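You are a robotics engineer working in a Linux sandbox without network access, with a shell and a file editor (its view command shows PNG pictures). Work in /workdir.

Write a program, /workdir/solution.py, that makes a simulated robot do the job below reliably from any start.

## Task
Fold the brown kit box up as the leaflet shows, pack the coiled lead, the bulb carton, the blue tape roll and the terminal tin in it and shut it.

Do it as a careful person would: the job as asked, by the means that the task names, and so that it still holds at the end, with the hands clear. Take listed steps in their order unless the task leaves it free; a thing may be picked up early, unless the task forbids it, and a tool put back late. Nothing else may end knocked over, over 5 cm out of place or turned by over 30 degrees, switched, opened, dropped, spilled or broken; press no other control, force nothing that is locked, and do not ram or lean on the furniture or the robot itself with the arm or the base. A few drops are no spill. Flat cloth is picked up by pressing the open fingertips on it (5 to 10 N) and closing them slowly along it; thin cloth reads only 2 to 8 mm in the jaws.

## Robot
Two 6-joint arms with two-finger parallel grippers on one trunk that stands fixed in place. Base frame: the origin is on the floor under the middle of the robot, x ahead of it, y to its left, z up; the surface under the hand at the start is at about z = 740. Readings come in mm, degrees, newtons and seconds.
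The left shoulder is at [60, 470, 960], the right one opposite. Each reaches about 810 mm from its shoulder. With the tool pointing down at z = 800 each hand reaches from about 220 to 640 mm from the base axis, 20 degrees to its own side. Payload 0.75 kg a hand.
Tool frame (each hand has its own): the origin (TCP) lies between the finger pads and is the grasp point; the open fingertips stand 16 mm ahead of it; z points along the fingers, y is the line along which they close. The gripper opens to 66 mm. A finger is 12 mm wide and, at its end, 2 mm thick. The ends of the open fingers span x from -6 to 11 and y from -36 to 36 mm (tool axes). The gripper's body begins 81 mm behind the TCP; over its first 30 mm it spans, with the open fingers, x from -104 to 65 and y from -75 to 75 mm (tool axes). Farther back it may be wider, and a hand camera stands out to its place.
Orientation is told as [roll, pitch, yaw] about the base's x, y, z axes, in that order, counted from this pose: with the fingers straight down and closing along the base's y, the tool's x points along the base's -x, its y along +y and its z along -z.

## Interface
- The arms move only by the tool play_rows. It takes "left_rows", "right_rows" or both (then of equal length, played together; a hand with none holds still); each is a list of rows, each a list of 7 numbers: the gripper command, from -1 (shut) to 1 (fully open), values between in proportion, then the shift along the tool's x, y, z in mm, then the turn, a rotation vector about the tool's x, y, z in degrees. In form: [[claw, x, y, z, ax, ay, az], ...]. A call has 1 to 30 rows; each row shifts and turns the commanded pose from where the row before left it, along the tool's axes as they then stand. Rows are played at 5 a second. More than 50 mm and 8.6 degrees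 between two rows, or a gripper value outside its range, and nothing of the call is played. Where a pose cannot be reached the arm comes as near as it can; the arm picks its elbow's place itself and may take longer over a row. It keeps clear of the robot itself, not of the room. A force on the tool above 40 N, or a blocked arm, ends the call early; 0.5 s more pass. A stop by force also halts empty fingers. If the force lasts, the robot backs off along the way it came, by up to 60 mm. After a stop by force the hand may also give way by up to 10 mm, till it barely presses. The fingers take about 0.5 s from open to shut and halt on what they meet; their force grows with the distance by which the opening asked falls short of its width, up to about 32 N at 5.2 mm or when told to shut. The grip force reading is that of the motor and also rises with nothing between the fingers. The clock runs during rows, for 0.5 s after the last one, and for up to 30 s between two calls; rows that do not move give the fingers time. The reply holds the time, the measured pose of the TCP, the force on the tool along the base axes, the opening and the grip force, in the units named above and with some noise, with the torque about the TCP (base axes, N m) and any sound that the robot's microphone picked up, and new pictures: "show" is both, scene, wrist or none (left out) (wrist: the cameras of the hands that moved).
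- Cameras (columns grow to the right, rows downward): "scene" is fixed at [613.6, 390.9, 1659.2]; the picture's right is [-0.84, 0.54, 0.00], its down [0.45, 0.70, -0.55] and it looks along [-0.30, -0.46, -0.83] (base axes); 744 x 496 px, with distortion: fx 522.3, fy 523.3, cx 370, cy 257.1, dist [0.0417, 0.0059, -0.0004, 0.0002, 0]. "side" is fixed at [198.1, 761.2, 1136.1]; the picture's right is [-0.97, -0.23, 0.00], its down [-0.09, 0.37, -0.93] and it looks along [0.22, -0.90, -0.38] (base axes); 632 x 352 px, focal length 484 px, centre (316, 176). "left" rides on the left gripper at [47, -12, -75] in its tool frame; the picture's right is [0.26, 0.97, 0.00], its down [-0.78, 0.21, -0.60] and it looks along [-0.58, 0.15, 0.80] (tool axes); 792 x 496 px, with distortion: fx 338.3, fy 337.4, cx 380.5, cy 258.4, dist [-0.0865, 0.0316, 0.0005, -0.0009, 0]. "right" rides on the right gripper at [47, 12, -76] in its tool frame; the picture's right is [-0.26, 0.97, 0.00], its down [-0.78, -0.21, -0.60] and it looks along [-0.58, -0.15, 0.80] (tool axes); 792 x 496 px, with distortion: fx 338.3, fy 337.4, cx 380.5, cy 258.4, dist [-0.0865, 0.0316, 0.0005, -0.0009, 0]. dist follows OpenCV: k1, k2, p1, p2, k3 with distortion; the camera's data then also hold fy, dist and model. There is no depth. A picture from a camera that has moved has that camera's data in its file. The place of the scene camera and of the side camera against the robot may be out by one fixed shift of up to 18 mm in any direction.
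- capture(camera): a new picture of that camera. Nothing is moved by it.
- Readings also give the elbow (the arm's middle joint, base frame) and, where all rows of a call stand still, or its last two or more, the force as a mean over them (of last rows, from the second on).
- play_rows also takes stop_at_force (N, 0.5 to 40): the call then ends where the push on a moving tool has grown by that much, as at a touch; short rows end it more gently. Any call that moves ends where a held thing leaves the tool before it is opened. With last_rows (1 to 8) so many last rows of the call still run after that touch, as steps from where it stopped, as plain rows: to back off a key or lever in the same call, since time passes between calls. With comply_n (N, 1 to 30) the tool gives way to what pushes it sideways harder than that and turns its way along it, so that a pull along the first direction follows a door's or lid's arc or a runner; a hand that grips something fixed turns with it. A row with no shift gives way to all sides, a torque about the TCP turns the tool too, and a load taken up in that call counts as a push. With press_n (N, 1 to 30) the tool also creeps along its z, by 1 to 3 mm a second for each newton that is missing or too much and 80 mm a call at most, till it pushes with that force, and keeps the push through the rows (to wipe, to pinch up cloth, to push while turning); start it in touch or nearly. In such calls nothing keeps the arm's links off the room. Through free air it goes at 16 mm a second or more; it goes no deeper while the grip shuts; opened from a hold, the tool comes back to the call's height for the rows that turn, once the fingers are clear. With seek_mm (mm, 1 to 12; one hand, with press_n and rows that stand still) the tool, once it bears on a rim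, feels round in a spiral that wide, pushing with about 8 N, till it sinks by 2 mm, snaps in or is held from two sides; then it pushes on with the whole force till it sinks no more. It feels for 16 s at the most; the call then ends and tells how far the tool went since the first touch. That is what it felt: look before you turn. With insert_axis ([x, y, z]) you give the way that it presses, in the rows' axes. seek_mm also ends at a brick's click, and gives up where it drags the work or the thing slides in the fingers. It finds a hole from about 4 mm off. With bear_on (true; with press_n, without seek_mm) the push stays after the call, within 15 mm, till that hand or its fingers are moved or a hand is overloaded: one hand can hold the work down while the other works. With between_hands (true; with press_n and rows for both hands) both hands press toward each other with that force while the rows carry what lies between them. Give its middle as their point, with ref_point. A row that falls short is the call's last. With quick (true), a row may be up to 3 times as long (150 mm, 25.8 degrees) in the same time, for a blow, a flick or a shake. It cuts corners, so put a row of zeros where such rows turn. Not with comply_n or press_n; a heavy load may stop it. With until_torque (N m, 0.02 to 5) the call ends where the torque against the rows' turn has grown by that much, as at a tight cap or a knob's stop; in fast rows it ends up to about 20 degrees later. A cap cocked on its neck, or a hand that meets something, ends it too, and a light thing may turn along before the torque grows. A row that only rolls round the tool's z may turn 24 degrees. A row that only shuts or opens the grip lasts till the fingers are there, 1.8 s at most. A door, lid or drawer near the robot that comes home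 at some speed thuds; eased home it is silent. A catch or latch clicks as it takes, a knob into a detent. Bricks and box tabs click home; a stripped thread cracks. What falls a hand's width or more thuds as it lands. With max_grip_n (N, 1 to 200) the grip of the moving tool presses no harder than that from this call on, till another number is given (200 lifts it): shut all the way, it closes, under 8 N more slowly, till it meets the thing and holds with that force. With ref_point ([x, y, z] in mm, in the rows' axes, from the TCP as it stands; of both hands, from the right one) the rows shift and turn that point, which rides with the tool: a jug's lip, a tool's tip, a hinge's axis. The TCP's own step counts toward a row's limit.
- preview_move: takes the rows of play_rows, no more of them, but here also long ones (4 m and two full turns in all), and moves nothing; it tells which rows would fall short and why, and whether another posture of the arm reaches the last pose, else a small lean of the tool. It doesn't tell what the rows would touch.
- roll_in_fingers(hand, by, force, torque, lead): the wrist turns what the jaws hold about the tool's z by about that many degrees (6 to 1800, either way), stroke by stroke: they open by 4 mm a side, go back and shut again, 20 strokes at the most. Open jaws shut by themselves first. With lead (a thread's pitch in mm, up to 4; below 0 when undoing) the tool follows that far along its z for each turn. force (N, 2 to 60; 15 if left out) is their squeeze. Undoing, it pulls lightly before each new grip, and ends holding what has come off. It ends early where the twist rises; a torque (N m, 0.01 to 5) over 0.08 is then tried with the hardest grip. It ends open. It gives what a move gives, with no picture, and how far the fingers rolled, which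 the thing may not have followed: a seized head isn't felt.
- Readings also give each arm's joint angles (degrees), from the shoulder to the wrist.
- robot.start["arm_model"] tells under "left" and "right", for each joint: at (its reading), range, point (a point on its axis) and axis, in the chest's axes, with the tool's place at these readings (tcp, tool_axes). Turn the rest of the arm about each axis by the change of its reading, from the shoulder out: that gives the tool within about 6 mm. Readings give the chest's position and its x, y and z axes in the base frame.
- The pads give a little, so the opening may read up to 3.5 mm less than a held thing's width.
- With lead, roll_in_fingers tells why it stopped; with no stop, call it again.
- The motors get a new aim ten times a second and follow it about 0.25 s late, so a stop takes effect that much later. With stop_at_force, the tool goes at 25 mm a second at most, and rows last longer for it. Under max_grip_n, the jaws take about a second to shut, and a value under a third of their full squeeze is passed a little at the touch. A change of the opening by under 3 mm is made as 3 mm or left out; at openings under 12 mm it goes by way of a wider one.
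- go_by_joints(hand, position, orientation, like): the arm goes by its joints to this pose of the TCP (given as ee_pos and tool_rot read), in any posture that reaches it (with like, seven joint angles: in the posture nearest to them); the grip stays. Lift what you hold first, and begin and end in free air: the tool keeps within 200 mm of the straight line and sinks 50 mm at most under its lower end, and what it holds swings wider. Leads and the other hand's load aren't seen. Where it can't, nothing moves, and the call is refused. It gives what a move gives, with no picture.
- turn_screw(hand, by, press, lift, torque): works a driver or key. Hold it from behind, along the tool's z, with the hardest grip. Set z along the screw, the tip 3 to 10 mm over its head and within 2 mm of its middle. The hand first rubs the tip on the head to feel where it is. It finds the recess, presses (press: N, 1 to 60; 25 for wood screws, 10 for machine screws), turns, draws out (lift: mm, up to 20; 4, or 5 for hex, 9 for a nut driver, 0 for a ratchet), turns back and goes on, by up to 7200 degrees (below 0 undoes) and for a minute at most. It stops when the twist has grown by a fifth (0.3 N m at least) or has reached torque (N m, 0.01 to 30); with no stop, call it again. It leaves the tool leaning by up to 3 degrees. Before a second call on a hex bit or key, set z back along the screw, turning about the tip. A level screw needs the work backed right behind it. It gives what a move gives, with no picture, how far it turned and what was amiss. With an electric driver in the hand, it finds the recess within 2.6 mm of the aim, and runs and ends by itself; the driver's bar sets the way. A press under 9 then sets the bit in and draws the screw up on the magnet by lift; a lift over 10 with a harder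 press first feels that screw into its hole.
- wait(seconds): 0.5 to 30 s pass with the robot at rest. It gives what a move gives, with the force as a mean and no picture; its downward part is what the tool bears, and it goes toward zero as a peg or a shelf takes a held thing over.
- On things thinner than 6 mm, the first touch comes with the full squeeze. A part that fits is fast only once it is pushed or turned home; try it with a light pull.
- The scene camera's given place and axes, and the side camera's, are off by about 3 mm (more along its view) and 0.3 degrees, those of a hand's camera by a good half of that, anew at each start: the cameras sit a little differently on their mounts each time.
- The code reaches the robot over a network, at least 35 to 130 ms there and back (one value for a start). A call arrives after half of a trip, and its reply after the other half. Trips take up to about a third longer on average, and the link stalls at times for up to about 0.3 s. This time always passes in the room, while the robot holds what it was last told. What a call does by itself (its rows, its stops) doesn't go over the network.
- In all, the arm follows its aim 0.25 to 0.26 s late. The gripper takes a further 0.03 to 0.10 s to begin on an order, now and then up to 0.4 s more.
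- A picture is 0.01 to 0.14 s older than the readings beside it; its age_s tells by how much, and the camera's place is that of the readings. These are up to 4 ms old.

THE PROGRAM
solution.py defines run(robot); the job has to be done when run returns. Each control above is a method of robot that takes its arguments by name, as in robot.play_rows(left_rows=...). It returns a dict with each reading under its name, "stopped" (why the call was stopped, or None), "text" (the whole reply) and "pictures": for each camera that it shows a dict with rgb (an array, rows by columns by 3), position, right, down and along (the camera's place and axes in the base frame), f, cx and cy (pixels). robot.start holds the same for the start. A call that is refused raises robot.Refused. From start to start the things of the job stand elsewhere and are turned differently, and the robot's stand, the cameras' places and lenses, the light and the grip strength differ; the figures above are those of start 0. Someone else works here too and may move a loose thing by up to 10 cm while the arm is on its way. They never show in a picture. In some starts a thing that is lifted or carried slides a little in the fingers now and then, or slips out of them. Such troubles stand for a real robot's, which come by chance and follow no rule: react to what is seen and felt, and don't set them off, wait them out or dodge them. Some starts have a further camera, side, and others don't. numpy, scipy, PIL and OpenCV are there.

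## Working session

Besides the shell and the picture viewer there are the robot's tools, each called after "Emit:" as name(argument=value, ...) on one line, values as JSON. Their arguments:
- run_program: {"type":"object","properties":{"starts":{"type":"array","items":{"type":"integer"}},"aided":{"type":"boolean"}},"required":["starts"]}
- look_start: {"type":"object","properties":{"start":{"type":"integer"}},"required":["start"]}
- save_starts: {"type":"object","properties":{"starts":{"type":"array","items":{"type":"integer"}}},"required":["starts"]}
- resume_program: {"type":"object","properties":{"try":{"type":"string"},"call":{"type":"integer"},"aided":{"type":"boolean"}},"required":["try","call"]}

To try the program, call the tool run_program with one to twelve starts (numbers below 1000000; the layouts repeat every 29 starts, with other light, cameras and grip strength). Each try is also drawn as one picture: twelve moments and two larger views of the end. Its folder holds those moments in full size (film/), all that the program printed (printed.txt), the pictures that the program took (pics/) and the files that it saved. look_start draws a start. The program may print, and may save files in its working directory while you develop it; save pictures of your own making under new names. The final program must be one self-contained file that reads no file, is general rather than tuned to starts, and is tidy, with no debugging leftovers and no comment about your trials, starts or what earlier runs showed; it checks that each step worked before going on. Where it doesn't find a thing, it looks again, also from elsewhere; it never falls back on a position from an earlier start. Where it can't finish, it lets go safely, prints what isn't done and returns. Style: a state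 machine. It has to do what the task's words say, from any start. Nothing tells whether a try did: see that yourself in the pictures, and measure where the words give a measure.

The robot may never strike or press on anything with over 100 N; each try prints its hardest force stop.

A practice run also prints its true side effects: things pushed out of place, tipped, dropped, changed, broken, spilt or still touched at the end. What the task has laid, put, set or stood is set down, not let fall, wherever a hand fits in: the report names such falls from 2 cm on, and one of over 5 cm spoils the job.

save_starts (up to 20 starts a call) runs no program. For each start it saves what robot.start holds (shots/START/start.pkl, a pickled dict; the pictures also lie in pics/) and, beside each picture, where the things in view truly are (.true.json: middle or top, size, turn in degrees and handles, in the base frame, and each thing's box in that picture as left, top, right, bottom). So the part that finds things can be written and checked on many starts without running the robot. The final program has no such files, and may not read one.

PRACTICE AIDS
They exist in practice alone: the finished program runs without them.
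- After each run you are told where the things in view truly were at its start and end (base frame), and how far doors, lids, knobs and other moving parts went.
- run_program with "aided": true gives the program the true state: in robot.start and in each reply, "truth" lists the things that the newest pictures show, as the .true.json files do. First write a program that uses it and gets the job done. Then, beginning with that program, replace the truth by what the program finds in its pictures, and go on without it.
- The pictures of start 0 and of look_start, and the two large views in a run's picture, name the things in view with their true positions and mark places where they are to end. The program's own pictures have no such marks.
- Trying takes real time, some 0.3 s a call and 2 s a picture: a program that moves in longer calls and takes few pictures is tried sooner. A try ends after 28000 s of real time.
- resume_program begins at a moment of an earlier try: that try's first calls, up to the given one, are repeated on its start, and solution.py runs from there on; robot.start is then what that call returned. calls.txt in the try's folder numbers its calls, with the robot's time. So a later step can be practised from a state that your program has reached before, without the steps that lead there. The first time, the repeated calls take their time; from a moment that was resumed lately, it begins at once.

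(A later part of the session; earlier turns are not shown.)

```bash
cd /workdir; ls; wc -l src/*; cat src/a_core.py
```

```text
pics
runs
shots
solution.py
src
start0
work
  346 src/a_core.py
   44 src/b_box.py
  339 src/c_vision.py
  131 src/d_hands.py
  679 src/u_job.py
 1539 total
import math
import re
from collections import namedtuple
from contextlib import suppress

import cv2
import numpy as np
from scipy.ndimage import map_coordinates
from scipy.spatial import KDTree
from scipy.spatial.transform import Rotation

# ---------------------------------------------------------------- geometry (mm, degrees)

inv = np.linalg.inv
norm = np.linalg.norm
UP = np.array([0.0, 0.0, 1.0])


def vec(*v):
    return np.array(v, float)


def unit(v):
    return np.asarray(v, float) / norm(v)


def cosd(a):
    return math.cos(math.radians(a))


def sind(a):
    return math.sin(math.radians(a))


def atand(y, x):
    return math.degrees(math.atan2(y, x))


def wrap(a):
    return (a + 180.0) % 360.0 - 180.0


def rx(a):
    return np.array([[1, 0, 0], [0, cosd(a), -sind(a)], [0, sind(a), cosd(a)]])


def ry(a):
    return np.array([[cosd(a), 0, sind(a)], [0, 1, 0], [-sind(a), 0, cosd(a)]])


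def rz(a):
    return np.array([[cosd(a), -sind(a), 0], [sind(a), cosd(a), 0], [0, 0, 1]])


def turn(v):
    return cv2.Rodrigues(np.radians(np.asarray(v, float)))[0]


def turn_of(R):
    return Rotation.from_matrix(R).as_rotvec(degrees=True)


def pose(p, R=None):
    T = np.eye(4)
    T[:3, 3] = p
    if R is not None:
        T[:3, :3] = R
    return T


def yaw_of(T):
    return atand(T[1, 0], T[0, 0])


def apply(T, points):
    return np.asarray(points, float) @ T[:3, :3].T + T[:3, 3]


def shifted(T, *v):
    return pose(vec(*v)) @ T


def blend(A, B, s):
    return pose(A[:3, 3] + s * (B[:3, 3] - A[:3, 3]), A[:3, :3] @ turn(s * turn_of(A[:3, :3].T @ B[:3, :3])))


def distance_to(points, others):
    """For each point the level distance to the nearest of the others."""
    return KDTree(others[:, :2]).query(points[:, :2])[0]


def robust_fit(residuals, x, spread, scale, rounds=5):
    """Gauss-Newton with Cauchy weights; spread is the prior's deviation of each unknown from 0."""
    x = np.array(x, float)
    prior = 1.0 / np.asarray(spread, float) ** 2
    for k in range(rounds):
        r = residuals(x)
        J = np.stack([(residuals(x + d) - r) * 1e3 for d in np.eye(len(x)) * 1e-3], 1)
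        w = 1.0 / (1.0 + (r / (scale * max(1, 3 - k))) ** 2)
        H = J.T @ (J * w[:, None]) + np.diag(prior)
        x -= np.linalg.solve(H, J.T @ (w * r) + prior * x)
    return x, residuals(x)


# ---------------------------------------------------------------- the arms

HANDS = ("left", "right")
SIGN = {"left": -1.0, "right": 1.0}
OTHER = {"left": "right", "right": "left"}
JOINT_MIN = vec(-175, -104, 2, -175, -105, -175)
JOINT_MAX = vec(175, 70, 178, 175, 126, 175)
UPPER_ARM, FOREARM, WRIST_TO_TCP = vec(60, 0, 300), 300.0, 199.7
TIP = pose([4, 0, 16])  # the middle between the finger ends; all hand poses below are of this point
OPEN = 66.0


def shoulder(hand):
    return vec(60, -470 * SIGN[hand], 960)


def forward(hand, q):
    s = SIGN[hand]
    base = rz(s * q[0])
    fore = base @ ry(q[1] + q[2])
    R = fore @ rz(s * q[3]) @ ry(q[4]) @ rz(s * q[5])
    wrist = shoulder(hand) + base @ ry(q[1]) @ UPPER_ARM + fore[:, 2] * FOREARM
    return pose(wrist + R[:, 2] * WRIST_TO_TCP, R) @ TIP


def inverse(hand, T):
    """Joint angles for a hand pose, and their margin to the nearest limit."""
    s, upper, lean = SIGN[hand], norm(UPPER_ARM), atand(UPPER_ARM[0], UPPER_ARM[2])
    d = apply(T, -TIP[:3, 3] - UP * WRIST_TO_TCP) - shoulder(hand)
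    yaw, reach = atand(d[1], d[0]), norm(d)
    bend = math.degrees(math.acos(np.clip((reach ** 2 - upper ** 2 - FOREARM ** 2) / (2 * upper * FOREARM), -1, 1)))
    lift = atand(norm(d[:2]), d[2]) - atand(FOREARM * sind(bend), upper + FOREARM * cosd(bend)) - lean
    M = (rz(yaw) @ ry(lift + bend + lean)).T @ T[:3, :3]
    q = vec(s * yaw, lift, bend + lean, s * atand(M[1, 2], M[0, 2]),
            atand(norm(M[:2, 2]), M[2, 2]), s * atand(M[2, 1], -M[2, 0]))
    return q, min((q - JOINT_MIN).min(), (JOINT_MAX - q).min(), (upper + FOREARM - reach) / 2, q[4] - 3)


def read_pose(reply, hand):
    R = Rotation.from_euler("xyz", reply[hand + "_tool_rot"], degrees=True).as_matrix() @ np.diag([-1.0, 1.0, -1.0])
    return pose(reply[hand + "_ee_pos"], R) @ TIP


class Trouble(Exception):
    """A step didn't go as planned."""


class Slip(Trouble):
    """Something has left the fingers."""


class Arm:
    """One arm: its calibration, its aim, and the command that makes up for the joints' friction."""

    STIFFNESS = vec(1.3, 5.5, 4.0, 0.4, 0.9, 0.3)  # N m a degree

    def __init__(self, hand, reply):
        self.hand = hand
        self.base, self.offset, self.mount = np.eye(4), np.zeros(6), np.eye(4)  # errors of the stand, joints and camera
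        self.white = np.zeros(3)  # the table's colour in its camera
        self.trim = np.zeros(6)  # what settling has added to the command
        self.slack = np.zeros(6)  # which way each joint last moved, from -1 to 1
        self.push = np.zeros(3)  # the force that the hand is to exert at its aim, in N
        self.gap = min(OPEN, reply[hand + "_gripper_width"])
        self.note(reply)
        self.restart()

    def note(self, reply):
        self.reading = read_pose(reply, self.hand)
        self.q = inverse(self.hand, self.reading)[0]
        self.width, self.force = reply[self.hand + "_gripper_width"], norm(reply[self.hand + "_contact_force"])

    def restart(self):
        self.sent, self.q_aim = self.reading, self.q.copy()

    def pose_at(self, q):
        return self.base @ forward(self.hand, q + self.offset)

    def reading_at(self, T):
        return forward(self.hand, inverse(self.hand, inv(self.base) @ T)[0] - self.offset)

    @property
    def at(self):
        return self.pose_at(self.q)

    @property
    def aim(self):
        return self.pose_at(self.q_aim)

    @property
    def miss(self):
        return self.at[:3, 3] - self.aim[:3, 3]

    def joints_for(self, aims):
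        solved = [inverse(self.hand, inv(self.base) @ T) for T in aims]
        way = np.array([self.q_aim] + [q - self.offset for q, _ in solved])
        if min(margin for _, margin in solved) < 0.3 or abs(np.diff(way, axis=0)).max() > 90:
            raise Trouble(f"a hand can't get to {np.round(aims[-1][:3, 3])}")
        return way[1:]

    def friction_and_sag(self, q):
        """In degrees for each joint; at the shoulder both grow with the hand's lever."""
        lever = norm((apply(forward(self.hand, q), [0, 0, -110]) - shoulder(self.hand))[:2]) / 1000
        return vec(0.1, 1.85 * lever, 0.42, 0.2, 0.27, 0.1), vec(0, 1.9 * lever - 0.43, 0.03, 0, 0.1, 0)

    def correct(self):
        """Shifts the command by what each joint is short, taking up its play first."""
        short = np.clip(self.q_aim - self.q, -1.5, 1.5)
        short[abs(short) < vec(0.04, 0.05, 0.06, 0.12, 0.12, 0.3)] = 0
        friction = self.friction_and_sag(self.q_aim)[0]
        step = short + np.sign(short) * friction * (short * self.slack < 0) * abs(self.slack)
        slack = np.clip(self.slack + step / friction, -1, 1)
        self.trim += step - friction * (slack - self.slack)
        self.slack = slack

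    def row(self, q, gap):
        self.slack = np.clip(self.slack + (q - self.q_aim) / 0.15, -1, 1)
        self.trim *= math.exp(-abs(q - self.q_aim).max() / 60)
        friction, sag = self.friction_and_sag(q)
        lead = friction * self.slack - sag + self.trim
        if self.push.any():
            levers = np.array([forward(self.hand, q + d)[:3, 3] for d in np.eye(6) * 0.01]) - forward(self.hand, q)[:3, 3]
            lead += levers @ self.push * 5.73 / self.STIFFNESS
        goal = forward(self.hand, np.clip(q + lead, JOINT_MIN + 0.2, JOINT_MAX - 0.2))
        step = TIP @ inv(self.sent) @ goal @ inv(TIP)
        step = blend(np.eye(4), step, 1 / max(1, norm(step[:3, 3]) / 49, norm(turn_of(step[:3, :3])) / 8.4))
        self.sent, self.q_aim, self.gap = self.sent @ inv(TIP) @ step @ TIP, q, gap
        return [2 * gap / OPEN - 1, *step[:3, 3].tolist(), *turn_of(step[:3, :3]).tolist()]


class Mirror:
    """The robot as seen in a mirror, left and right exchanged."""

    def __init__(self, robot):
        self.robot = robot

    @staticmethod
    def reflect(reply):
        signs = {"_ee_pos": vec(1, -1, 1), "_tool_rot": vec(-1, 1, -1), "_contact_force": vec(1, -1, 1), "_gripper_width": 1.0}
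        return {**reply, **{h + key: reply[OTHER[h] + key] * sign for h in HANDS for key, sign in signs.items()}}

    def play_rows(self, **arguments):
        rows = {OTHER[h] + "_rows": (arguments.pop(h + "_rows") * vec(1, 1, -1, 1, -1, 1, -1)).tolist()
                for h in HANDS if h + "_rows" in arguments}
        return self.reflect(self.robot.play_rows(**rows, **arguments))

    def wait(self, seconds):
        return self.reflect(self.robot.wait(seconds=seconds))

    def capture(self, camera):
        shot = dict(self.robot.capture(camera=OTHER[camera])["pictures"][OTHER[camera]])
        shot.update({key: shot[key] * vec(1, -1, 1) for key in ("position", "down", "along")},
                    right=shot["right"] * vec(-1, 1, -1), rgb=shot["rgb"][:, ::-1], cx=shot["rgb"].shape[1] - 1 - shot["cx"],
                    dist=shot.get("dist", np.zeros(5)) * vec(1, 1, 1, -1, 1))
        return {"pictures": {camera: shot}}


class Rig:
    """Both arms, moved by true hand poses."""

    def __init__(self, robot):
        self.robot, self.clicks = robot, 0
        self.arm = {h: Arm(h, robot.start) for h in HANDS}

    def mirror(self):
        """From here on each arm plays the other one's part."""
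        self.robot, flip = Mirror(self.robot), np.diag([1.0, -1.0, 1.0, 1.0])
        for arm in list(self.arm.values()):
            arm.hand, arm.sent, arm.reading = OTHER[arm.hand], flip @ arm.sent @ flip, flip @ arm.reading @ flip
            self.arm[arm.hand] = arm

    def note(self, reply):
        self.clicks += sum(line.count("click") for line in reply["text"].splitlines() if line.startswith("heard"))
        for arm in self.arm.values():
            arm.note(reply)

    def wait(self, seconds):
        self.note(self.robot.wait(seconds=seconds))

    def send(self, rows, **options):
        reply = self.robot.play_rows(**{h + "_rows": r for h, r in rows.items()}, **options)
        self.note(reply)
        if reply["stopped"] or "out of reach" in reply["text"]:
            for h in HANDS if reply["stopped"] else rows:
                self.arm[h].restart()
            why = reply["stopped"] or "a hand fell short"
            raise (Slip if "left the tool" in why else Trouble)(why)

    def move(self, ways, speed=25.0, spin=6.0, gaps=None):
        """Moves each hand through its poses, in step if they are equally many; speed and spin are per row.
        gaps gives a hand its opening at once or, as a list, at each pose."""
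        ways = {h: [self.arm[h].aim] + (w if isinstance(w, list) else [w]) for h, w in ways.items()}
        legs = max(len(w) for w in ways.values()) - 1
        ways = {h: w + w[-1:] * (legs + 1 - len(w)) for h, w in ways.items()}
        counts = [max(1, math.ceil(max(max(norm(w[k + 1][:3, 3] - w[k][:3, 3]) / speed,
                                           norm(turn_of(w[k][:3, :3].T @ w[k + 1][:3, :3])) / spin)
                                       for w in ways.values()) - 1e-6)) for k in range(legs)]
        steps, plans = [(k, (i + 1) / n) for k, n in enumerate(counts) for i in range(n)], {}
        for h, w in ways.items():
            gap = (gaps or {}).get(h, self.arm[h].gap)
            keys = [self.arm[h].gap] + gap if isinstance(gap, list) else [gap] * (legs + 1)
            plans[h] = list(zip(self.arm[h].joints_for([blend(w[k], w[k + 1], s) for k, s in steps]),
                                [float(keys[k] + s * (keys[k + 1] - keys[k])) for k, s in steps]))
        self.follow(plans)

    def follow(self, plans, slips=3):
        """Plays each hand's joint angles and openings. Card that slides out from between open fingers is no reason to stop."""
        while any(plans.values()):
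            try:
                self.send({h: [self.arm[h].row(*step) for step in plan[:30]] for h, plan in plans.items()})
                plans = {h: plan[30:] for h, plan in plans.items()}
            except Slip as slip:
                plans = {h: plan[int(re.search(r"\d+", str(slip))[0]) - 1:] for h, plan in plans.items()}
                if not slips or any(plan[0][1] == 0 for plan in plans.values()):
                    raise
                idle = {h: [(arm.q_aim, arm.gap)] * max(map(len, plans.values())) for h, arm in self.arm.items()}
                plans, slips = {**idle, **plans}, slips - 1

    def bear(self, hand, force):
        """Has the hand press down with this force where it stands, building it up or easing it gently."""
        arm, rows = self.arm[hand], []
        for arm.push in np.linspace(arm.push, -UP * force, 2 + int(abs(force + arm.push[2]) / 3))[1:]:
            rows.append(arm.row(arm.q_aim, arm.gap))
        self.send({hand: rows})

    def grip(self, hand, gap, rows=3, **options):
        self.arm[hand].gap = gap
        self.send({hand: [[2 * gap / OPEN - 1] + [0.0] * 6] * rows}, **options)
        return self.arm[hand].width

    def settle(self, *hands, within=1.2, tries=6):
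        """Corrects the command till the hands stand at their aims or bear on something."""
        for _ in range(tries):
            off = [self.arm[h] for h in hands if norm(self.arm[h].miss) > within and self.arm[h].force < 22]
            if not off:
                break
            for arm in off:
                arm.correct()
            self.send({arm.hand: [arm.row(arm.q_aim, arm.gap)] for arm in off})

    def picture(self, hand):
        return View(self.robot.capture(camera=hand)["pictures"][hand], self.arm[hand])
```

```bash
cd /workdir; cat src/u_job.py | head -420
```

```text
# ---------------------------------------------------------------- the job

F, B = HANDS  # the left hand works at the box's front, the right one at its lid
FAR, NEAR = -1, 1
BODY_X = 212  # at the table's height the fingers keep this far from the robot's middle
CAUGHT = 30  # how far a pinch bends the panel that it takes
# Where the hands pass low beyond the box's ends.
HAND_LANES = np.array([(x, y, TABLE_Z) for y, x0, x1 in ((335, 335, 385), (270, 335, 530), (-410, 400, 450))
                       for x in np.linspace(x0, x1, 5)])
SIDES, WINGS = ([(panel, s) for s in (FAR, NEAR)] for panel in ("side", "wing"))


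def place(x, y):
    return pose([x, y, TABLE_Z], rz(180))


def tilted(side, angle, pivot=86):
    """The motion that rolls the box so that this side comes off the table."""
    return pose([-side * pivot, 0, 0], ry(-side * angle)) @ pose([side * pivot, 0, 0])


def check(condition, complaint):
    if not condition:
        raise Trouble(complaint)


class Bench:
    """What is known of the table, the box and the things, and the moves that all steps share."""

    def __init__(self, robot):
        self.rig = Rig(robot)
        self.arm, self.faults = self.rig.arm, (Trouble, robot.Refused)
        self.box, self.angles, self.edge, self.items, self.spots = None, {}, None, {}, None
        self.handle = None  # the front hand's pose in the box's frame while it holds the box
        self.load = None  # the hand that carries a thing, the thing's name, and the hand's pose for setting it down
        self.views = []  # the first pictures, kept till the table is surveyed
        self.unsure = ()  # the creases that the present step is working
        self.middle = 0  # the place along the box that the back hand looks at
        self.attempt = 0

    # ------------------------------------------------------------ moves

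    def way_to(self, hand, T, height):
        start = raised(self.arm[hand].aim, height)
        return [start] + swing(hand, start, raised(T, height)) + [T]

    def go(self, hand, T, gap, height=110):
        """Up, across and down to T."""
        way = self.way_to(hand, T, height)
        self.rig.move({hand: way}, gaps={hand: [self.arm[hand].gap] + [gap] * (len(way) - 1)})

    def shift(self, hand, *v, speed=25.0):
        self.rig.move({hand: shifted(self.arm[hand].aim, *v)}, speed)

    def lookout(self, hand, height=200):
        """A pose on the hand's own side from which it sees the box."""
        s = SIGN[hand]
        x, y, _ = apply(self.box, [30, self.middle if hand == B else 0, 0])
        return within_reach(hand, aimed([x, y - s * (height - 45), TABLE_Z + height], 78 * s, 90))

    def park(self, hand):
        self.go(hand, aimed([330, -400 * SIGN[hand], TABLE_Z + 240], 0, 90), OPEN)

    def hold(self, hand, point, heading, dip=60, roll=0, force=10, above=15):
        """Presses on a point of the box with two fingertips."""
        T = self.box @ aimed([*point, CARD][:3], heading, dip, roll)
        self.go(hand, shifted(T, 0, 0, above), 0)
        self.rig.settle(hand, within=1.5)
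        self.rig.move({hand: T}, 6)
        self.rig.bear(hand, force)

    def let_up(self, hand):
        self.rig.bear(hand, 0)
        self.shift(hand, 0, 0, 20, speed=8)

    def pinch(self, hand, least=0.6, most=3.5):
        check(least < self.rig.grip(hand, 0, 4) < most, "a pinch missed the card")

    def let_go(self, hand, gap=OPEN, back=45):
        self.rig.grip(hand, gap)
        self.handle = None if hand == F else self.handle
        self.rig.move({hand: self.arm[hand].aim @ pose([0, 0, -back])}, 12)

    def release_all(self):
        """Sets down what is carried and takes both hands off the work."""
        load, self.load, self.handle = self.load, None, None
        if load:
            hand, name, T = load
            self.rig.wait(1)
            if self.arm[hand].width > 20:
                self.go(hand, shifted(T, 0, 0, 8), 0, 73)
                self.rig.move({hand: T}, 3)
            self.items[name] = pose([*self.arm[hand].at[:2, 3], TABLE_Z], self.items[name][:3, :3])
        for hand in (B, F):
            arm = self.arm[hand]
            if arm.push.any():
                self.rig.bear(hand, 0)
            arm.trim[:] = 0
            self.rig.grip(hand, min(OPEN, arm.width + 14), max_grip_n=200)
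            if arm.aim[2, 3] < TABLE_Z + 170:
                back = arm.aim @ pose([0, 0, -45])
                self.rig.move({hand: back if inverse(hand, back)[1] > 1 else shifted(arm.aim, 0, 0, 45)}, 10)

    def recover(self):
        self.release_all()
        if self.edge is not None:
            self.look(*self.unsure)

    # ------------------------------------------------------------ looking

    def views_from(self, poses):
        for hand, T in poses:
            self.go(hand, T, OPEN)
            if self.arm[hand].width < OPEN - 3:
                self.rig.grip(hand, OPEN)
            yield self.rig.picture(hand)

    def look(self, *unsure, hands=HANDS):
        """Finds the box and its creases anew with the free hands, searching for the unsure creases' angles."""
        hands = hands if self.handle is None else [B]
        for height, shift, twist in ((200, 0, 0), (280, 130, 30), (330, 200, 60)):
            views = list(self.views_from([(h, self.lookout(h, height)) for h in hands]))
            box, angles = search_box(views, self.box, self.angles, shift + 26, twist + 6), dict(self.angles)
            for _ in range(2):
                for name in unsure:
                    angles = search_angles(views, box, angles, name)
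                box, angles, agreeing = track_box(views, box, angles)
            if agreeing > 75 and disagreement(views, box, angles) < 0.06:
                self.box = box
                self.angles.update({name: angles[name] for name in (*unsure, *(LID_STATES[0] if "lid" in unsure else ()))})
                if self.handle is not None:
                    self.handle = inv(box) @ self.arm[F].aim
                return
        raise Trouble("the box isn't to be seen")

    def scan_poses(self, hand, wide):
        places = [(320, 250), (320, 450)] + wide * [(470, 560), (520, 350), (520, 170), (330, 60)]
        return [(hand, within_reach(hand, aimed([x, -y * SIGN[hand], TABLE_Z + 260], 0, 97))) for x, y in places]

    def hunt(self, name):
        """Searches the whole table for a thing."""
        for hand in HANDS:
            self.park(OTHER[hand])
            for view in self.views_from(self.scan_poses(hand, True)):
                item = best_sighting([view], ITEMS[name])
                if item is not None:
                    self.items[name] = item
                    return
        raise Trouble(f"the {name} isn't to be seen")

    # ------------------------------------------------------------ moving things

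    def hand_for(self, name):
        return F if self.items[name][1, 3] > 0 else B

    def carry_item(self, name, destinations, height):
        """Takes a thing to the first of the hand poses that destinations gives for a grasp, and sets it down there."""
        kind, hand, planned = ITEMS[name], self.hand_for(name), None
        rim = apply(self.box, placed(RIM, self.angles))
        obstacles = np.vstack([rim[rim[:, 2] > TABLE_Z + 5]]
                              + [apply(T, item_corners(ITEMS[other])) for other, T in self.items.items() if other != name])
        for _ in range(5):
            item = self.items[name]
            if planned is None or norm((item - planned)[:2, 3]) > 12 or abs(wrap(yaw_of(item) - yaw_of(planned))) > 20:
                plan = next(((T, width, goal) for T, width, cost in item_grasps(hand, item, kind)
                             if not in_the_way(T, min(OPEN, width + 32), obstacles)
                             for goal in destinations(hand, item, T, cost)
                             if reachable(hand, goal, raised(goal, height + 7))), None)
                check(plan, f"the {name} can't be reached")
                planned, (grasp, width, goal) = item, plan
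                grasp = inv(item) @ grasp
            self.go(hand, item @ grasp @ pose([0, 0, -50]), OPEN, 95)
            self.rig.settle(hand, within=2)
            seen = best_sighting([self.rig.picture(hand)], kind, item)
            if seen is None:
                self.shift(hand, 0, 0, 130)
                seen = best_sighting([self.rig.picture(hand)], kind)
            if seen is None:
                self.hunt(name)
                raise Trouble(f"the {name} has been moved")
            twist = 0 if kind.length == kind.width else wrap(2 * (yaw_of(seen) - yaw_of(item))) / 2
            self.items[name] = pose(seen[:3, 3], rz(yaw_of(item) + twist))
            if norm((seen - item)[:2, 3]) < 6 and abs(twist) < 8:
                break
        grasp = self.items[name] @ grasp
        self.rig.move({hand: grasp @ pose([0, 0, -kind.band[1] - 2])}, 10, gaps={hand: min(OPEN, width + 32)})
        self.rig.settle(hand, within=1)
        self.rig.move({hand: grasp}, 5)
        if self.arm[hand].miss[2] > 3:
            self.rig.settle(hand, within=3, tries=2)
        check(self.arm[hand].miss[2] < 6, f"the hand came down on the {name}")
        check(width - 6 < self.rig.grip(hand, 0, 8, max_grip_n=14) < 63, f"the hand missed the {name}")
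        self.load = hand, name, grasp
        self.go(hand, raised(goal, height + 7), 0, height + 7)
        self.load = hand, name, goal
        self.rig.settle(hand, within=2)
        self.rig.move({hand: shifted(goal, 0, 0, 7)}, 10)
        self.rig.settle(hand, within=1.5, tries=2)
        self.rig.move({hand: goal}, 3)
        check(self.arm[hand].width > width - 8, f"the {name} slipped")
        self.load, self.items[name] = None, goal @ inv(grasp) @ self.items[name]
        self.rig.grip(hand, min(OPEN, self.arm[hand].width + 8), max_grip_n=200)
        self.rig.move({hand: raised(goal @ pose([0, 0, -65]), 70)}, 10)
        self.rig.grip(hand, OPEN)
        seen = best_sighting([self.rig.picture(hand)], kind, self.items[name])
        check(seen is not None, f"the {name} isn't where it was set down")
        self.items[name] = seen

    def set_aside(self, name, keep_free):
        """Moves a thing to the nearest bare spot that is clear of these points and easy to reach."""
        def destinations(hand, item, grasp, _):
            others = np.array([T[:3, 3] for other, T in self.items.items() if other != name])
            spots = self.spots[(distance_to(self.spots, keep_free) > 68) & (distance_to(self.spots, others) > 88)
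                               & (abs(norm((self.spots - shoulder(hand))[:, :2], axis=1) - 420) < 130)]
            for spot in sorted(spots, key=lambda p: norm(p - item[:3, 3])):
                yield pose(spot, rz(heading_from(hand, spot) - heading_from(hand, item[:3, 3]))) @ pose(-item[:3, 3]) @ grasp
        self.carry_item(name, destinations, 40)

    def handy(self, name):
        grasps = item_grasps(self.hand_for(name), self.items[name], ITEMS[name])
        return next(grasps, (0, 0, np.inf))[2] <= 10

    # ------------------------------------------------------------ moving the box

    def at_edge(self, distance, y):
        return self.edge @ pose([distance, y, 0], rz(180))

    def drag(self, goal):
        """Slides the flat blank with both hands pressed on it."""
        boxes = [blend(self.box, goal, s) for s in np.linspace(0, 1, 5)]
        ways = {h: [pointing(h, apply(box, [0, 10 + 160 * SIGN[h], CARD])) for box in boxes] for h in HANDS}
        for h in HANDS:
            self.go(h, shifted(ways[h][0], 0, 0, 12), 0)
        self.rig.settle(*HANDS, within=2)
        self.rig.move({h: ways[h][0] for h in HANDS}, 4)
        travel = {h: norm((way[-1] - way[0])[:3, 3]) + 1 for h, way in ways.items()}
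        for h in HANDS:  # the hand that is the pivot mustn't hold the other one back
            self.rig.bear(h, 2.5 + 6.5 * travel[h] / max(travel.values()))
        self.rig.move({h: ways[h][1:] for h in HANDS}, 7, 2)
        for h in HANDS:
            self.rig.bear(h, 0)
        self.rig.move({h: shifted(self.arm[h].aim, 0, 0, 30) for h in HANDS}, 8)
        self.box = goal

    def take_box(self):
        """Pinches the box at its front, by the finished wall or else by the raised inner wall."""
        if self.angles.get("front", 0) > 80:
            handle = aimed([0, -82.85, 20], 90, 90, -90)
            self.go(F, self.box @ shifted(handle, 0, 0, 45), 28)
            self.rig.settle(F, within=2)
            self.rig.move({F: self.box @ handle}, 10)
            self.rig.settle(F)
            self.pinch(F, 5, 10)
        else:
            handle = folded("inner", {"top": 48}) @ aimed(panel_point("inner", 0, 25, CARD / 2), 85, 0, -90)
            self.go(F, self.box @ shifted(handle, 0, -32, 0), 58)
            self.rig.settle(F, within=2)
            self.rig.move({F: self.box @ handle}, 8)
            self.rig.settle(F, within=2)
            self.pinch(F)
            self.angles["top"] = 48
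        self.handle = handle

    def carry_box(self, goal):
        if self.handle is None:
            self.take_box()
        for _ in range(3):
            self.rig.move({F: goal @ self.handle}, 8, 2)
            self.box = goal
            self.look()
            if norm((self.box - goal)[:2, 3]) < 7 and abs(wrap(yaw_of(self.box) - yaw_of(goal))) < 3:
                return
        raise Trouble("the box doesn't follow the hand")

    def leave_box(self, goal, *unsure):
        """Sees to it that the box stands about there with the hands off it."""
        if norm((self.box - goal)[:2, 3]) > 25 or abs(wrap(yaw_of(self.box) - yaw_of(goal))) > 6:
            self.carry_box(goal)
        if self.handle is not None:
            self.let_go(F, 36, 60)
            self.look(*unsure)

    # ------------------------------------------------------------ working creases

    def catch(self, hand, name, grasp, box, gap, reach, drop):
        """Pinches a flat panel of the tilted box, coming in from beside it."""
        T = box @ folded(name, {name: CAUGHT}) @ grasp
        inside = shifted(T, 0, 0, -drop)
        self.go(hand, shifted(inside, *(box[:3, :2] @ PANELS[name][2] * reach)), gap, 130)
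        self.rig.settle(hand, within=2)
        self.rig.move({hand: [inside, T]}, 6)
        self.rig.settle(hand, within=2)
        self.pinch(hand)

    def crank(self, hand, name, grasp, *angles):
        """Rolls the pinched panel about its crease, against the table."""
        way = [a for start, end in zip(angles, angles[1:]) for a in np.linspace(start, end, 6)]
        self.rig.move({hand: [self.box @ folded(name, {name: a}) @ grasp for a in way]}, 8)

    def overfold(self, hand, name, along, heading, goal):
        """Presses a raised panel far beyond upright, so that it springs back to upright."""
        def way(start, end):
            return [raised(self.box @ behind(name, a, depth_of(name) - 11, along, aimed([0, 0, 0], heading, 55)[:3, :3]), 9)
                    for a in np.linspace(start, end, 2 + int(abs(end - start) / 8))]
        forth, back = way(min(self.angles[name], 75) - 14, goal), way(goal, 75)
        self.go(hand, shifted(forth[0], *(self.box[:3, :2] @ PANELS[name][2] * 14)), OPEN)
        self.rig.settle(hand, within=2.5, tries=3)
        self.rig.move({hand: forth}, 8)
        for _ in range(8):
            if pressed_angle(name, inv(self.box) @ self.arm[hand].at) > goal - 4:
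                break
            self.rig.settle(hand, tries=1)
        self.rig.wait(10)
        self.arm[hand].trim[:] = 0
        self.rig.move({hand: back + [raised(back[-1], 90)]}, 10)
        self.angles[name] = 90
        self.angles.update({ear: -24 for ear, (parent, *_) in PANELS.items() if parent == name})  # the table has bent them back


class Job(Bench):
    """The steps. Each checks its work and raises Trouble if it has to be done again."""

    def find_blank(self):
        shift = 40 * self.attempt
        poses = [(h, aimed([380, -(290 - shift) * SIGN[h], TABLE_Z + 350 - shift], 80 * SIGN[h], 90)) for h in HANDS]
        self.views = list(self.views_from(poses))
        found = [search_box([v], pose([430, 0, TABLE_Z]), {}, 260, 180) for v in self.views]
        agreeing = [len(lock_on(v, box)[0]) for v, box in zip(self.views, found)]
        check(max(agreeing) > 70, "the flat box isn't to be seen")
        self.box = found[int(np.argmax(agreeing))]
        if self.box[0, 0] > 0 and not isinstance(self.rig.robot, Mirror):
            self.rig.mirror()
            return "find the flat box"

    def calibrate_arms(self):
        views = list(self.views)
        for hand in HANDS:
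            self.park(OTHER[hand])
            views += self.views_from((hand, T) for T in survey_poses(hand, apply(self.box, [0, 40 + 30 * self.attempt, 0])))
        errors, self.box, agreeing = calibrate(views, self.box)
        check(agreeing >= 4, "the pictures of the flat box don't agree")
        for hand, arm in self.arm.items():
            arm.base, arm.offset, arm.mount = errors[hand]
        for view in views:
            view.pose = view.camera(*errors[view.hand])
        self.views = views

    def survey_table(self):
        for hand in (B, F):
            self.views += self.views_from(self.scan_poses(hand, self.attempt > 0))
        edge = find_table_edge(self.views)
        check(edge is not None, "the table's edge isn't to be seen")
        for name, kind in ITEMS.items():
            self.items[name] = best_sighting(self.views, kind)
            check(self.items[name] is not None, f"the {name} isn't to be seen")
        spots = bare_spots(self.views)
        self.edge, self.spots, self.views = edge, spots[(spots[:, 0] > edge[0, 3] + 60) & (spots[:, 0] < 610)], []

    def make_room(self):
        """Sets aside what lies where the box will be moved, and what is hard to reach."""
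        stations = [self.at_edge(72, 0), self.at_edge(86, -20), place(460, 15)]
        blank = placed(np.vstack([RIM, FACES]), {})
        swept = np.vstack([apply(blend(a, b, s), blank) for a, b in zip([self.box] + stations, stations)
                           for s in (0, 0.3, 0.7, 1)] + [HAND_LANES])
        for name in sorted(ITEMS, key=lambda name: -abs(self.items[name][1, 3])):
            if distance_to(self.items[name][None, :3, 3], swept)[0] < 55 or not self.handy(name):
                self.park(OTHER[self.hand_for(name)])
                self.set_aside(name, swept)

    def lay_over_edge(self):
        goal = self.at_edge(72, 0)
        for _ in range(7):
            self.look()
            off = inv(goal) @ self.box
            if abs(off[0, 3]) < 7 and abs(off[1, 3]) < 15 and abs(yaw_of(off)) < 2.5:
                return
            self.drag(blend(self.box, goal, min(1.2, 40 / (abs(yaw_of(off)) + 1))))
        raise Trouble("the flat box doesn't follow the hands")

    def crease_front(self):
        """Seesaws the blank on the table's edge, pinches the lifted front end and bends it at the wall's top."""
        if self.attempt:
            self.lay_over_edge()
        pivot = (inv(self.edge) @ self.box)[0, 3]
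        press = self.box @ aimed([pivot + 34, 50, 8], -45, 60, 90)
        back = max(0, BODY_X + 2 * self.attempt - self.arm[B].reading_at(press)[0, 3])
        press, lever = shifted(press, back, 0, 0), 34 - back
        self.go(B, press, 0)
        self.rig.settle(B)
        self.shift(B, 0, 0, -4 - 0.36 * lever - 2 * self.attempt, speed=2)
        self.rig.settle(B, tries=2)
        check(self.arm[B].miss[2] < 3, "the blank doesn't tip")
        grasp = aimed(panel_point("top", -25, -1, CARD / 2), 85, 0, -90)
        self.catch(F, "top", grasp, self.box @ tilted(FAR, 18, pivot), 54, 62, 0)
        self.rig.move({F: self.box @ folded("top", {"top": 60}) @ grasp, B: shifted(press, 0, 0, 15)}, 4, 3)
        self.go(B, self.lookout(B), OPEN)
        self.crank(F, "top", grasp, 60, 100, 50)
        self.handle, self.angles["top"] = folded("top", {"top": 50}) @ grasp, 50

    def raise_panel(self, name, station, along, heading, peak=100):
        """Tilts the box with the front hand so that the other one can pinch a panel and bend it up."""
        if self.angles.get(name, 0) > 35:
            return
        self.middle, tilt = 0 if name in SIDES else 150, 17 + 3 * self.attempt
        side, self.unsure = FAR if name == "flap" else name[1], [name]
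        self.carry_box(station)
        self.rig.move({F: self.box @ tilted(side, tilt) @ self.handle}, 5, 2)
        grasp = aimed(panel_point(name, along, depth_of(name) - 27, CARD / 2), heading, 0, -90 * side)
        self.catch(B, name, grasp, self.box @ tilted(side, tilt), OPEN, 30, 8)
        steps = np.linspace(0, 1, 5)[1:]
        boxes = [self.box @ tilted(side, tilt * (1 - s)) for s in steps]
        self.rig.move({F: [box @ self.handle for box in boxes],
                       B: [box @ folded(name, {name: CAUGHT + 35 * s}) @ grasp for box, s in zip(boxes, steps)]}, 5)
        self.crank(B, name, grasp, CAUGHT + 35, peak, 0.7 * peak)
        self.let_go(B)
        self.angles[name] = 0.55 * peak - 8
        self.look()
```

```bash
cd /workdir; sed -n 420,680p src/u_job.py
```

```text
    def stand_up(self, names, station, worker, along, held):
        """Overfolds two raised panels while the other hand holds the box down."""
        s, self.unsure = SIGN[worker], names
        self.leave_box(station, *names)
        self.hold(OTHER[worker], (0, held), 90 * s, 58)
        for name in names:
            if self.angles[name] < 84:
                self.overfold(worker, name, along, -90 * s, 152 + 4 * self.attempt)
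        self.let_up(OTHER[worker])
        self.look(*names)
        check(min(self.angles[name] for name in names) > 80, "a wall doesn't stay up")

    def flatten_front(self):
        """Presses the inner wall down again, out of the ears' way."""
        way = [self.box @ aimed(apply(folded("top", {"top": a}), [0, -172, 4]), 90, 90 - a / 3) for a in (70, 50, 30, 10, -8)]
        self.go(F, way[0], 0, 90)
        self.rig.move({F: way[1:]}, 6)
        self.rig.bear(F, 4)
        self.rig.wait(4)
        self.let_up(F)
        self.angles["top"] = 17

    def fold_ears(self, hand):
        t, ears = int(SIGN[hand]), [("ear", s, int(SIGN[hand])) for s in (FAR, NEAR)]
        self.leave_box(place(385, 0))
        self.hold(OTHER[hand], (0, -50 * t), 90 * t)
        if hand == F and self.angles["top"] > 25:
            self.flatten_front()
        for name in ears:
            if self.angles[name] > 60:
                continue
            grasp = hand_pose([name[1] * 114, t * 122, CARD / 2], [-name[1], 0.1 * t, 0], camera=[0, t, 0])
            way = [self.box @ folded(name, {PANELS[name][0]: 88, name: a}) @ grasp
                   for a in np.linspace(self.angles[name], 140 if hand == F else 149, 34)]
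            self.go(hand, way[0], OPEN, 90)
            self.rig.settle(hand, within=2)
            self.pinch(hand)
            self.rig.move({hand: way[1:]})
            self.rig.wait(5)
            self.rig.move({hand: way[-2:-14:-1]})
            check(self.arm[hand].width > 0.6, "an ear slipped")
            self.rig.grip(hand, 30)
            self.rig.move({hand: raised(self.arm[hand].aim, 90)})
            self.angles[name] = 80 if hand == F else 85
        self.let_up(OTHER[hand])
        self.look()

    def raise_front(self):
        raised_before = self.angles.get("front", 0) > 25
        if not raised_before:
            self.leave_box(place(385, 0))
        self.hold(B, (0, 26), -95, 66, 180)
        self.unsure = "front", "top", "inner"
        if raised_before:
            return
        self.take_box()
        grasp = inv(folded("inner", {"top": 48})) @ self.handle

        def way(angles):
            return [self.box @ folded("inner", {"front": a, "top": b}) @ grasp for a, b in angles]
        self.rig.move({F: way((a, 48 - 0.3 * a) for a in range(7, 85, 7))}, 8)
        self.rig.wait(3)
        self.rig.move({F: way((a, 60 - 0.45 * a) for a in range(77, 44, -7))}, 8)
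        self.let_go(F)
        self.angles.update(front=42, top=35)

    def roll_in(self):
        """With one finger behind the front wall, the other sweeps the inner wall over and down."""
        def key(front, inner, dip):
            foot, inward = vec(-85.7, CARD / 2), vec(sind(front), cosd(front))
            upper = foot + 55 * vec(-cosd(front), sind(front)) + 42 * vec(sind(inner), cosd(inner)) + 2 * vec(-cosd(inner), sind(inner))
            return *upper, ((upper - foot) @ inward + 1) / cosd(front - dip), dip

        def stroke(*keys):
            way = [self.box @ aimed([-15, y - gap / 2 * sind(dip), z - gap / 2 * cosd(dip)], 90, dip, -90) for y, z, gap, dip in keys]
            self.rig.move({F: way}, 5, 4, {F: [gap for _, _, gap, _ in keys]})
        self.raise_front()
        self.go(F, self.box @ aimed([-15, -168, 44], 90, 40, -90), 14)
        stroke((-160, 50, 14, 40), (-120, 64, 22, 36), key(85, 45, 30))
        self.arm[F].push = -4 * UP
        for keys in ([key(88, 70, 38), key(88, 95, 48)], [key(88, 120, 60)], [key(88, 140, 72)], [key(89, 160, 84)]):
            stroke(*keys)
        self.rig.move({F: self.box @ aimed([-15, -76, 11], 90, 93, -90)}, 3, 3)
        self.rig.grip(F, 0, 6)
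        self.arm[F].push = 0 * UP
        for _ in range(6):
            for dip in (80, 96):
                self.rig.move({F: self.box @ aimed([-15, -86 + self.arm[F].width / 2, 14], 90, dip, -90)}, spin=3)
            if self.arm[F].width < 9:
                break
        check(5 < self.arm[F].width < 9, "the inner wall doesn't close up")
        self.rig.grip(F, 30)
        self.shift(F, 0, 0, 65)
        self.angles.update({"front": 90, "top": 86, "inner": 93, **{name: 90 for name in SIDES}})
        self.angles.update({("ear", s, -1): 90 for s in (FAR, NEAR)})

    def press_wall(self, x, y, force):
        self.hold(F, (x, y, 55), 90, 90, -90, force, 8)
        self.let_up(F)

    def latch(self):
        """Presses the wall's top till the tabs click into their slots."""
        for x, y, force in ((-15, -81, 13), (-45, -82.5, 16), (45, -82.5, 16), (-15, -83, 20)):
            if self.rig.clicks < 2:
                self.press_wall(x, y, force)
        if self.arm[B].push.any():
            self.let_up(B)
        self.look()
        check(self.rig.clicks >= 2, "the tabs haven't clicked home")

    def pack(self, name):
        def destinations(_, item, grasp, cost):
            for side in (1, -1) if cost < 25 else ():
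                slot = self.box @ pose([*ITEMS[name].slot, CARD], rz(90 + 90 * side - atand(grasp[1, 1], grasp[0, 1])))
                yield slot @ pose(-item[:3, 3]) @ grasp
        self.middle = 60
        self.leave_box(place(378, 0))
        self.park(OTHER[self.hand_for(name)])
        if not self.handy(name):
            self.set_aside(name, apply(self.box, placed(FACES, self.angles)))
        self.carry_item(name, destinations, 66)
        check((abs((inv(self.box) @ self.items[name])[:2, 3]) < 50).all(), f"the {name} isn't in the box")

    def hold_by_tin(self):
        self.hold(F, (*(inv(self.box) @ self.items["terminal tin"])[:2, 3], 22.5), 90, 60, 180, 8)

    def lift_lid(self):
        """The front hand holds the box down; the other one lifts the lid by its flap, so that the back wall's crease gives."""
        self.middle = 150
        self.leave_box(place(378, 0))
        self.look("flap")
        self.unsure = ["lid"]
        if self.angles.get("back", 0) > 10:
            return
        self.hold_by_tin()
        grasp = aimed(panel_point("flap", 0, 19, CARD / 2), -90, 0, 90)

        def way(angles):
            return [self.box @ folded("flap", {"back": b, "flap": f}) @ grasp for b, f in angles]
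        T, = way([(0, self.angles["flap"] + 3)])
        self.go(B, T @ pose([0, 0, -40]), 28)
        self.rig.settle(B, within=2)
        self.rig.move({B: T}, 8)
        self.pinch(B)
        self.rig.move({B: way((back, 60) for back in [*range(6, 73, 6), *range(66, 35, -6)])}, 12)
        self.let_go(B)
        self.angles.update(back=16, lid=11)

    def push_lid(self):
        """The back hand gets under the lid and pushes first the back wall up, then the lid over, while the other stays the box."""
        def behind_lid(back, lid, along, dip):
            return self.box @ aimed(apply(folded("lid", {"back": back, "lid": lid}), [0, along, -2]), -90, dip, 90)
        lid = np.clip(self.angles["lid"], 20, 58)
        if self.angles["back"] + self.angles["lid"] > 70:
            self.back_up(F, 25)
        elif not self.arm[F].push.any():
            self.hold_by_tin()
        way = [behind_lid(back, 0, along, dip) for back, along, dip in
               ((27, 245, 12), (36, 235, 12), (45, 215, 12), (60, 185, 16), (75, 155, 22), (88, 135, 30))]
        self.go(B, shifted(way[0], *(self.box[:3, 1] * 90)), 0, 200)
        self.rig.move({B: way}, 10)
        self.rig.wait(3)
        self.rig.move({B: [behind_lid(88, lid, along, 30) for along in (145, 190, 245)]}, 10)
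        if self.arm[F].push.any():
            self.let_up(F)
            self.rig.move({F: [self.box @ aimed(p, 90, 60, 180) for p in ([20, -40, 70], [0, -170, 110])]})
        self.rig.move({B: [behind_lid(90, a, 245, 32) for a in np.linspace(lid, 62, 7)]}, 8)
        self.rig.settle(B, within=2)
        self.rig.move({F: self.box @ shifted(inv(self.box) @ self.arm[F].aim, 0, -40, 20)})
        self.angles.update(back=89, lid=62)

    def back_up(self, hand, height):
        """Sets the shut fingertips against the wall on the hand's own side."""
        s = SIGN[hand]
        T = self.box @ aimed([0, 87.5 * s, height], -90 * s, 40, 90 * s)
        self.go(hand, shifted(T, *(self.box[:3, 1] * 15 * s)), 0, 60)
        self.rig.settle(hand, within=2, tries=2)
        self.rig.move({hand: T}, 4)

    def shut(self):
        """The front hand straddles the lid's edge, bends the flap in and lowers it; the other backs the box."""
        def key(slope, flap, lever=25, off=0):
            angles = {"back": 90, "lid": 90 - slope, "flap": flap}
            upper = apply(folded("lid", angles), [0, 282, -1 - off])
            lower = apply(folded("flap", angles), panel_point("flap", 0, lever, -1 - off))
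            return self.box @ aimed((upper + lower) / 2, 90, atand(*(upper - lower)[1:]), -90), norm(upper - lower)

        def stroke(*keys):
            self.rig.move({F: [T for T, _ in keys]}, 4, 4, {F: [gap for _, gap in keys]})
        self.unsure = ["lid"]
        if self.angles["back"] + self.angles["lid"] < 100:
            self.leave_box(place(378, 0), "lid")
        self.push_lid()
        self.look(hands=[F])
        self.go(F, *key(28, 58, off=10), 150)
        self.rig.settle(F, within=2)
        stroke(key(28, 58), key(28, 70))
        self.rig.move({B: self.arm[B].aim @ pose([0, 0, -130])})
        self.back_up(B, 45)
        stroke(*[key(28, flap) for flap in range(80, 121, 10)])
        self.rig.settle(F, within=2, tries=2)
        stroke(key(23, 120), key(18, 120), key(14.5, 116))
        check(self.arm[F].miss[2] < 8, "the flap doesn't go in")
        stroke(key(12, 110, 19), key(10, 104, 14))
        stroke(*[(self.box @ aimed([0, -62 - 20 * sind(dip), z - 20 * cosd(dip)], 90, dip, -90), 40)
                 for z, dip in ((74, 66), (63, 76), (55, 84))])
        self.rig.wait(12)
        self.let_go(B, 0)
        self.shift(F, 0, 0, 25, speed=8)
        self.press_wall(0, -82.5, 12)
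        self.middle = 60
        self.angles.update(back=88, lid=92, flap=88)
        self.look("lid")
        check(self.angles["lid"] > 80, "the lid doesn't stay shut")


ATTEMPTS = 5
STEPS = {
    "find the flat box": Job.find_blank,
    "calibrate the arms": Job.calibrate_arms,
    "survey the table": Job.survey_table,
    "make room": Job.make_room,
    "lay the blank over the table's edge": Job.lay_over_edge,
    "get hold of the blank": Job.crease_front,
    "raise the far side": lambda job: job.raise_panel(("side", FAR), job.at_edge(86, -20), 30, -45),
    "raise the near side": lambda job: job.raise_panel(("side", NEAR), place(460, 15), 30, -175),
    "stand the sides up": lambda job: job.stand_up(SIDES, place(380, 0), F, -45, 50),
    "fold the front ears in": lambda job: job.fold_ears(F),
    "fold the back ears in": lambda job: job.fold_ears(B),
    "roll the front wall in": Job.roll_in,
    "latch the front wall": Job.latch,
    "raise the far wing": lambda job: job.raise_panel(("wing", FAR), job.at_edge(90, 80), 225, -45),
    "raise the near wing": lambda job: job.raise_panel(("wing", NEAR), place(460, 120), 225, -175),
    "raise the flap": lambda job: job.raise_panel("flap", place(380, 60), -20, -70, 120),
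    "stand the wings up": lambda job: job.stand_up(WINGS, place(380, 60), B, 250, 160),
    **{f"pack the {name}": lambda job, name=name: job.pack(name) for name in ITEMS},
    "lift the lid": Job.lift_lid,
    "shut the box": Job.shut}


def work(job, state):
    """Runs the state machine: a step leads on to the next, names another, or is tried again after a new look."""
    states = list(STEPS) + ["done"]
    while state != "done" and job.attempt < ATTEMPTS:
        try:
            if job.attempt:
                job.recover()
            state, job.attempt, job.unsure = STEPS[state](job) or states[states.index(state) + 1], 0, ()
        except job.faults as trouble:
            print(f"{state}: {trouble}")
            job.attempt += 1
    if state != "done":
        with suppress(*job.faults):
            job.release_all()
        print("Not done:", "; ".join(states[states.index(state):-1]))


def run(robot):
    work(Job(robot), "find the flat box")
```

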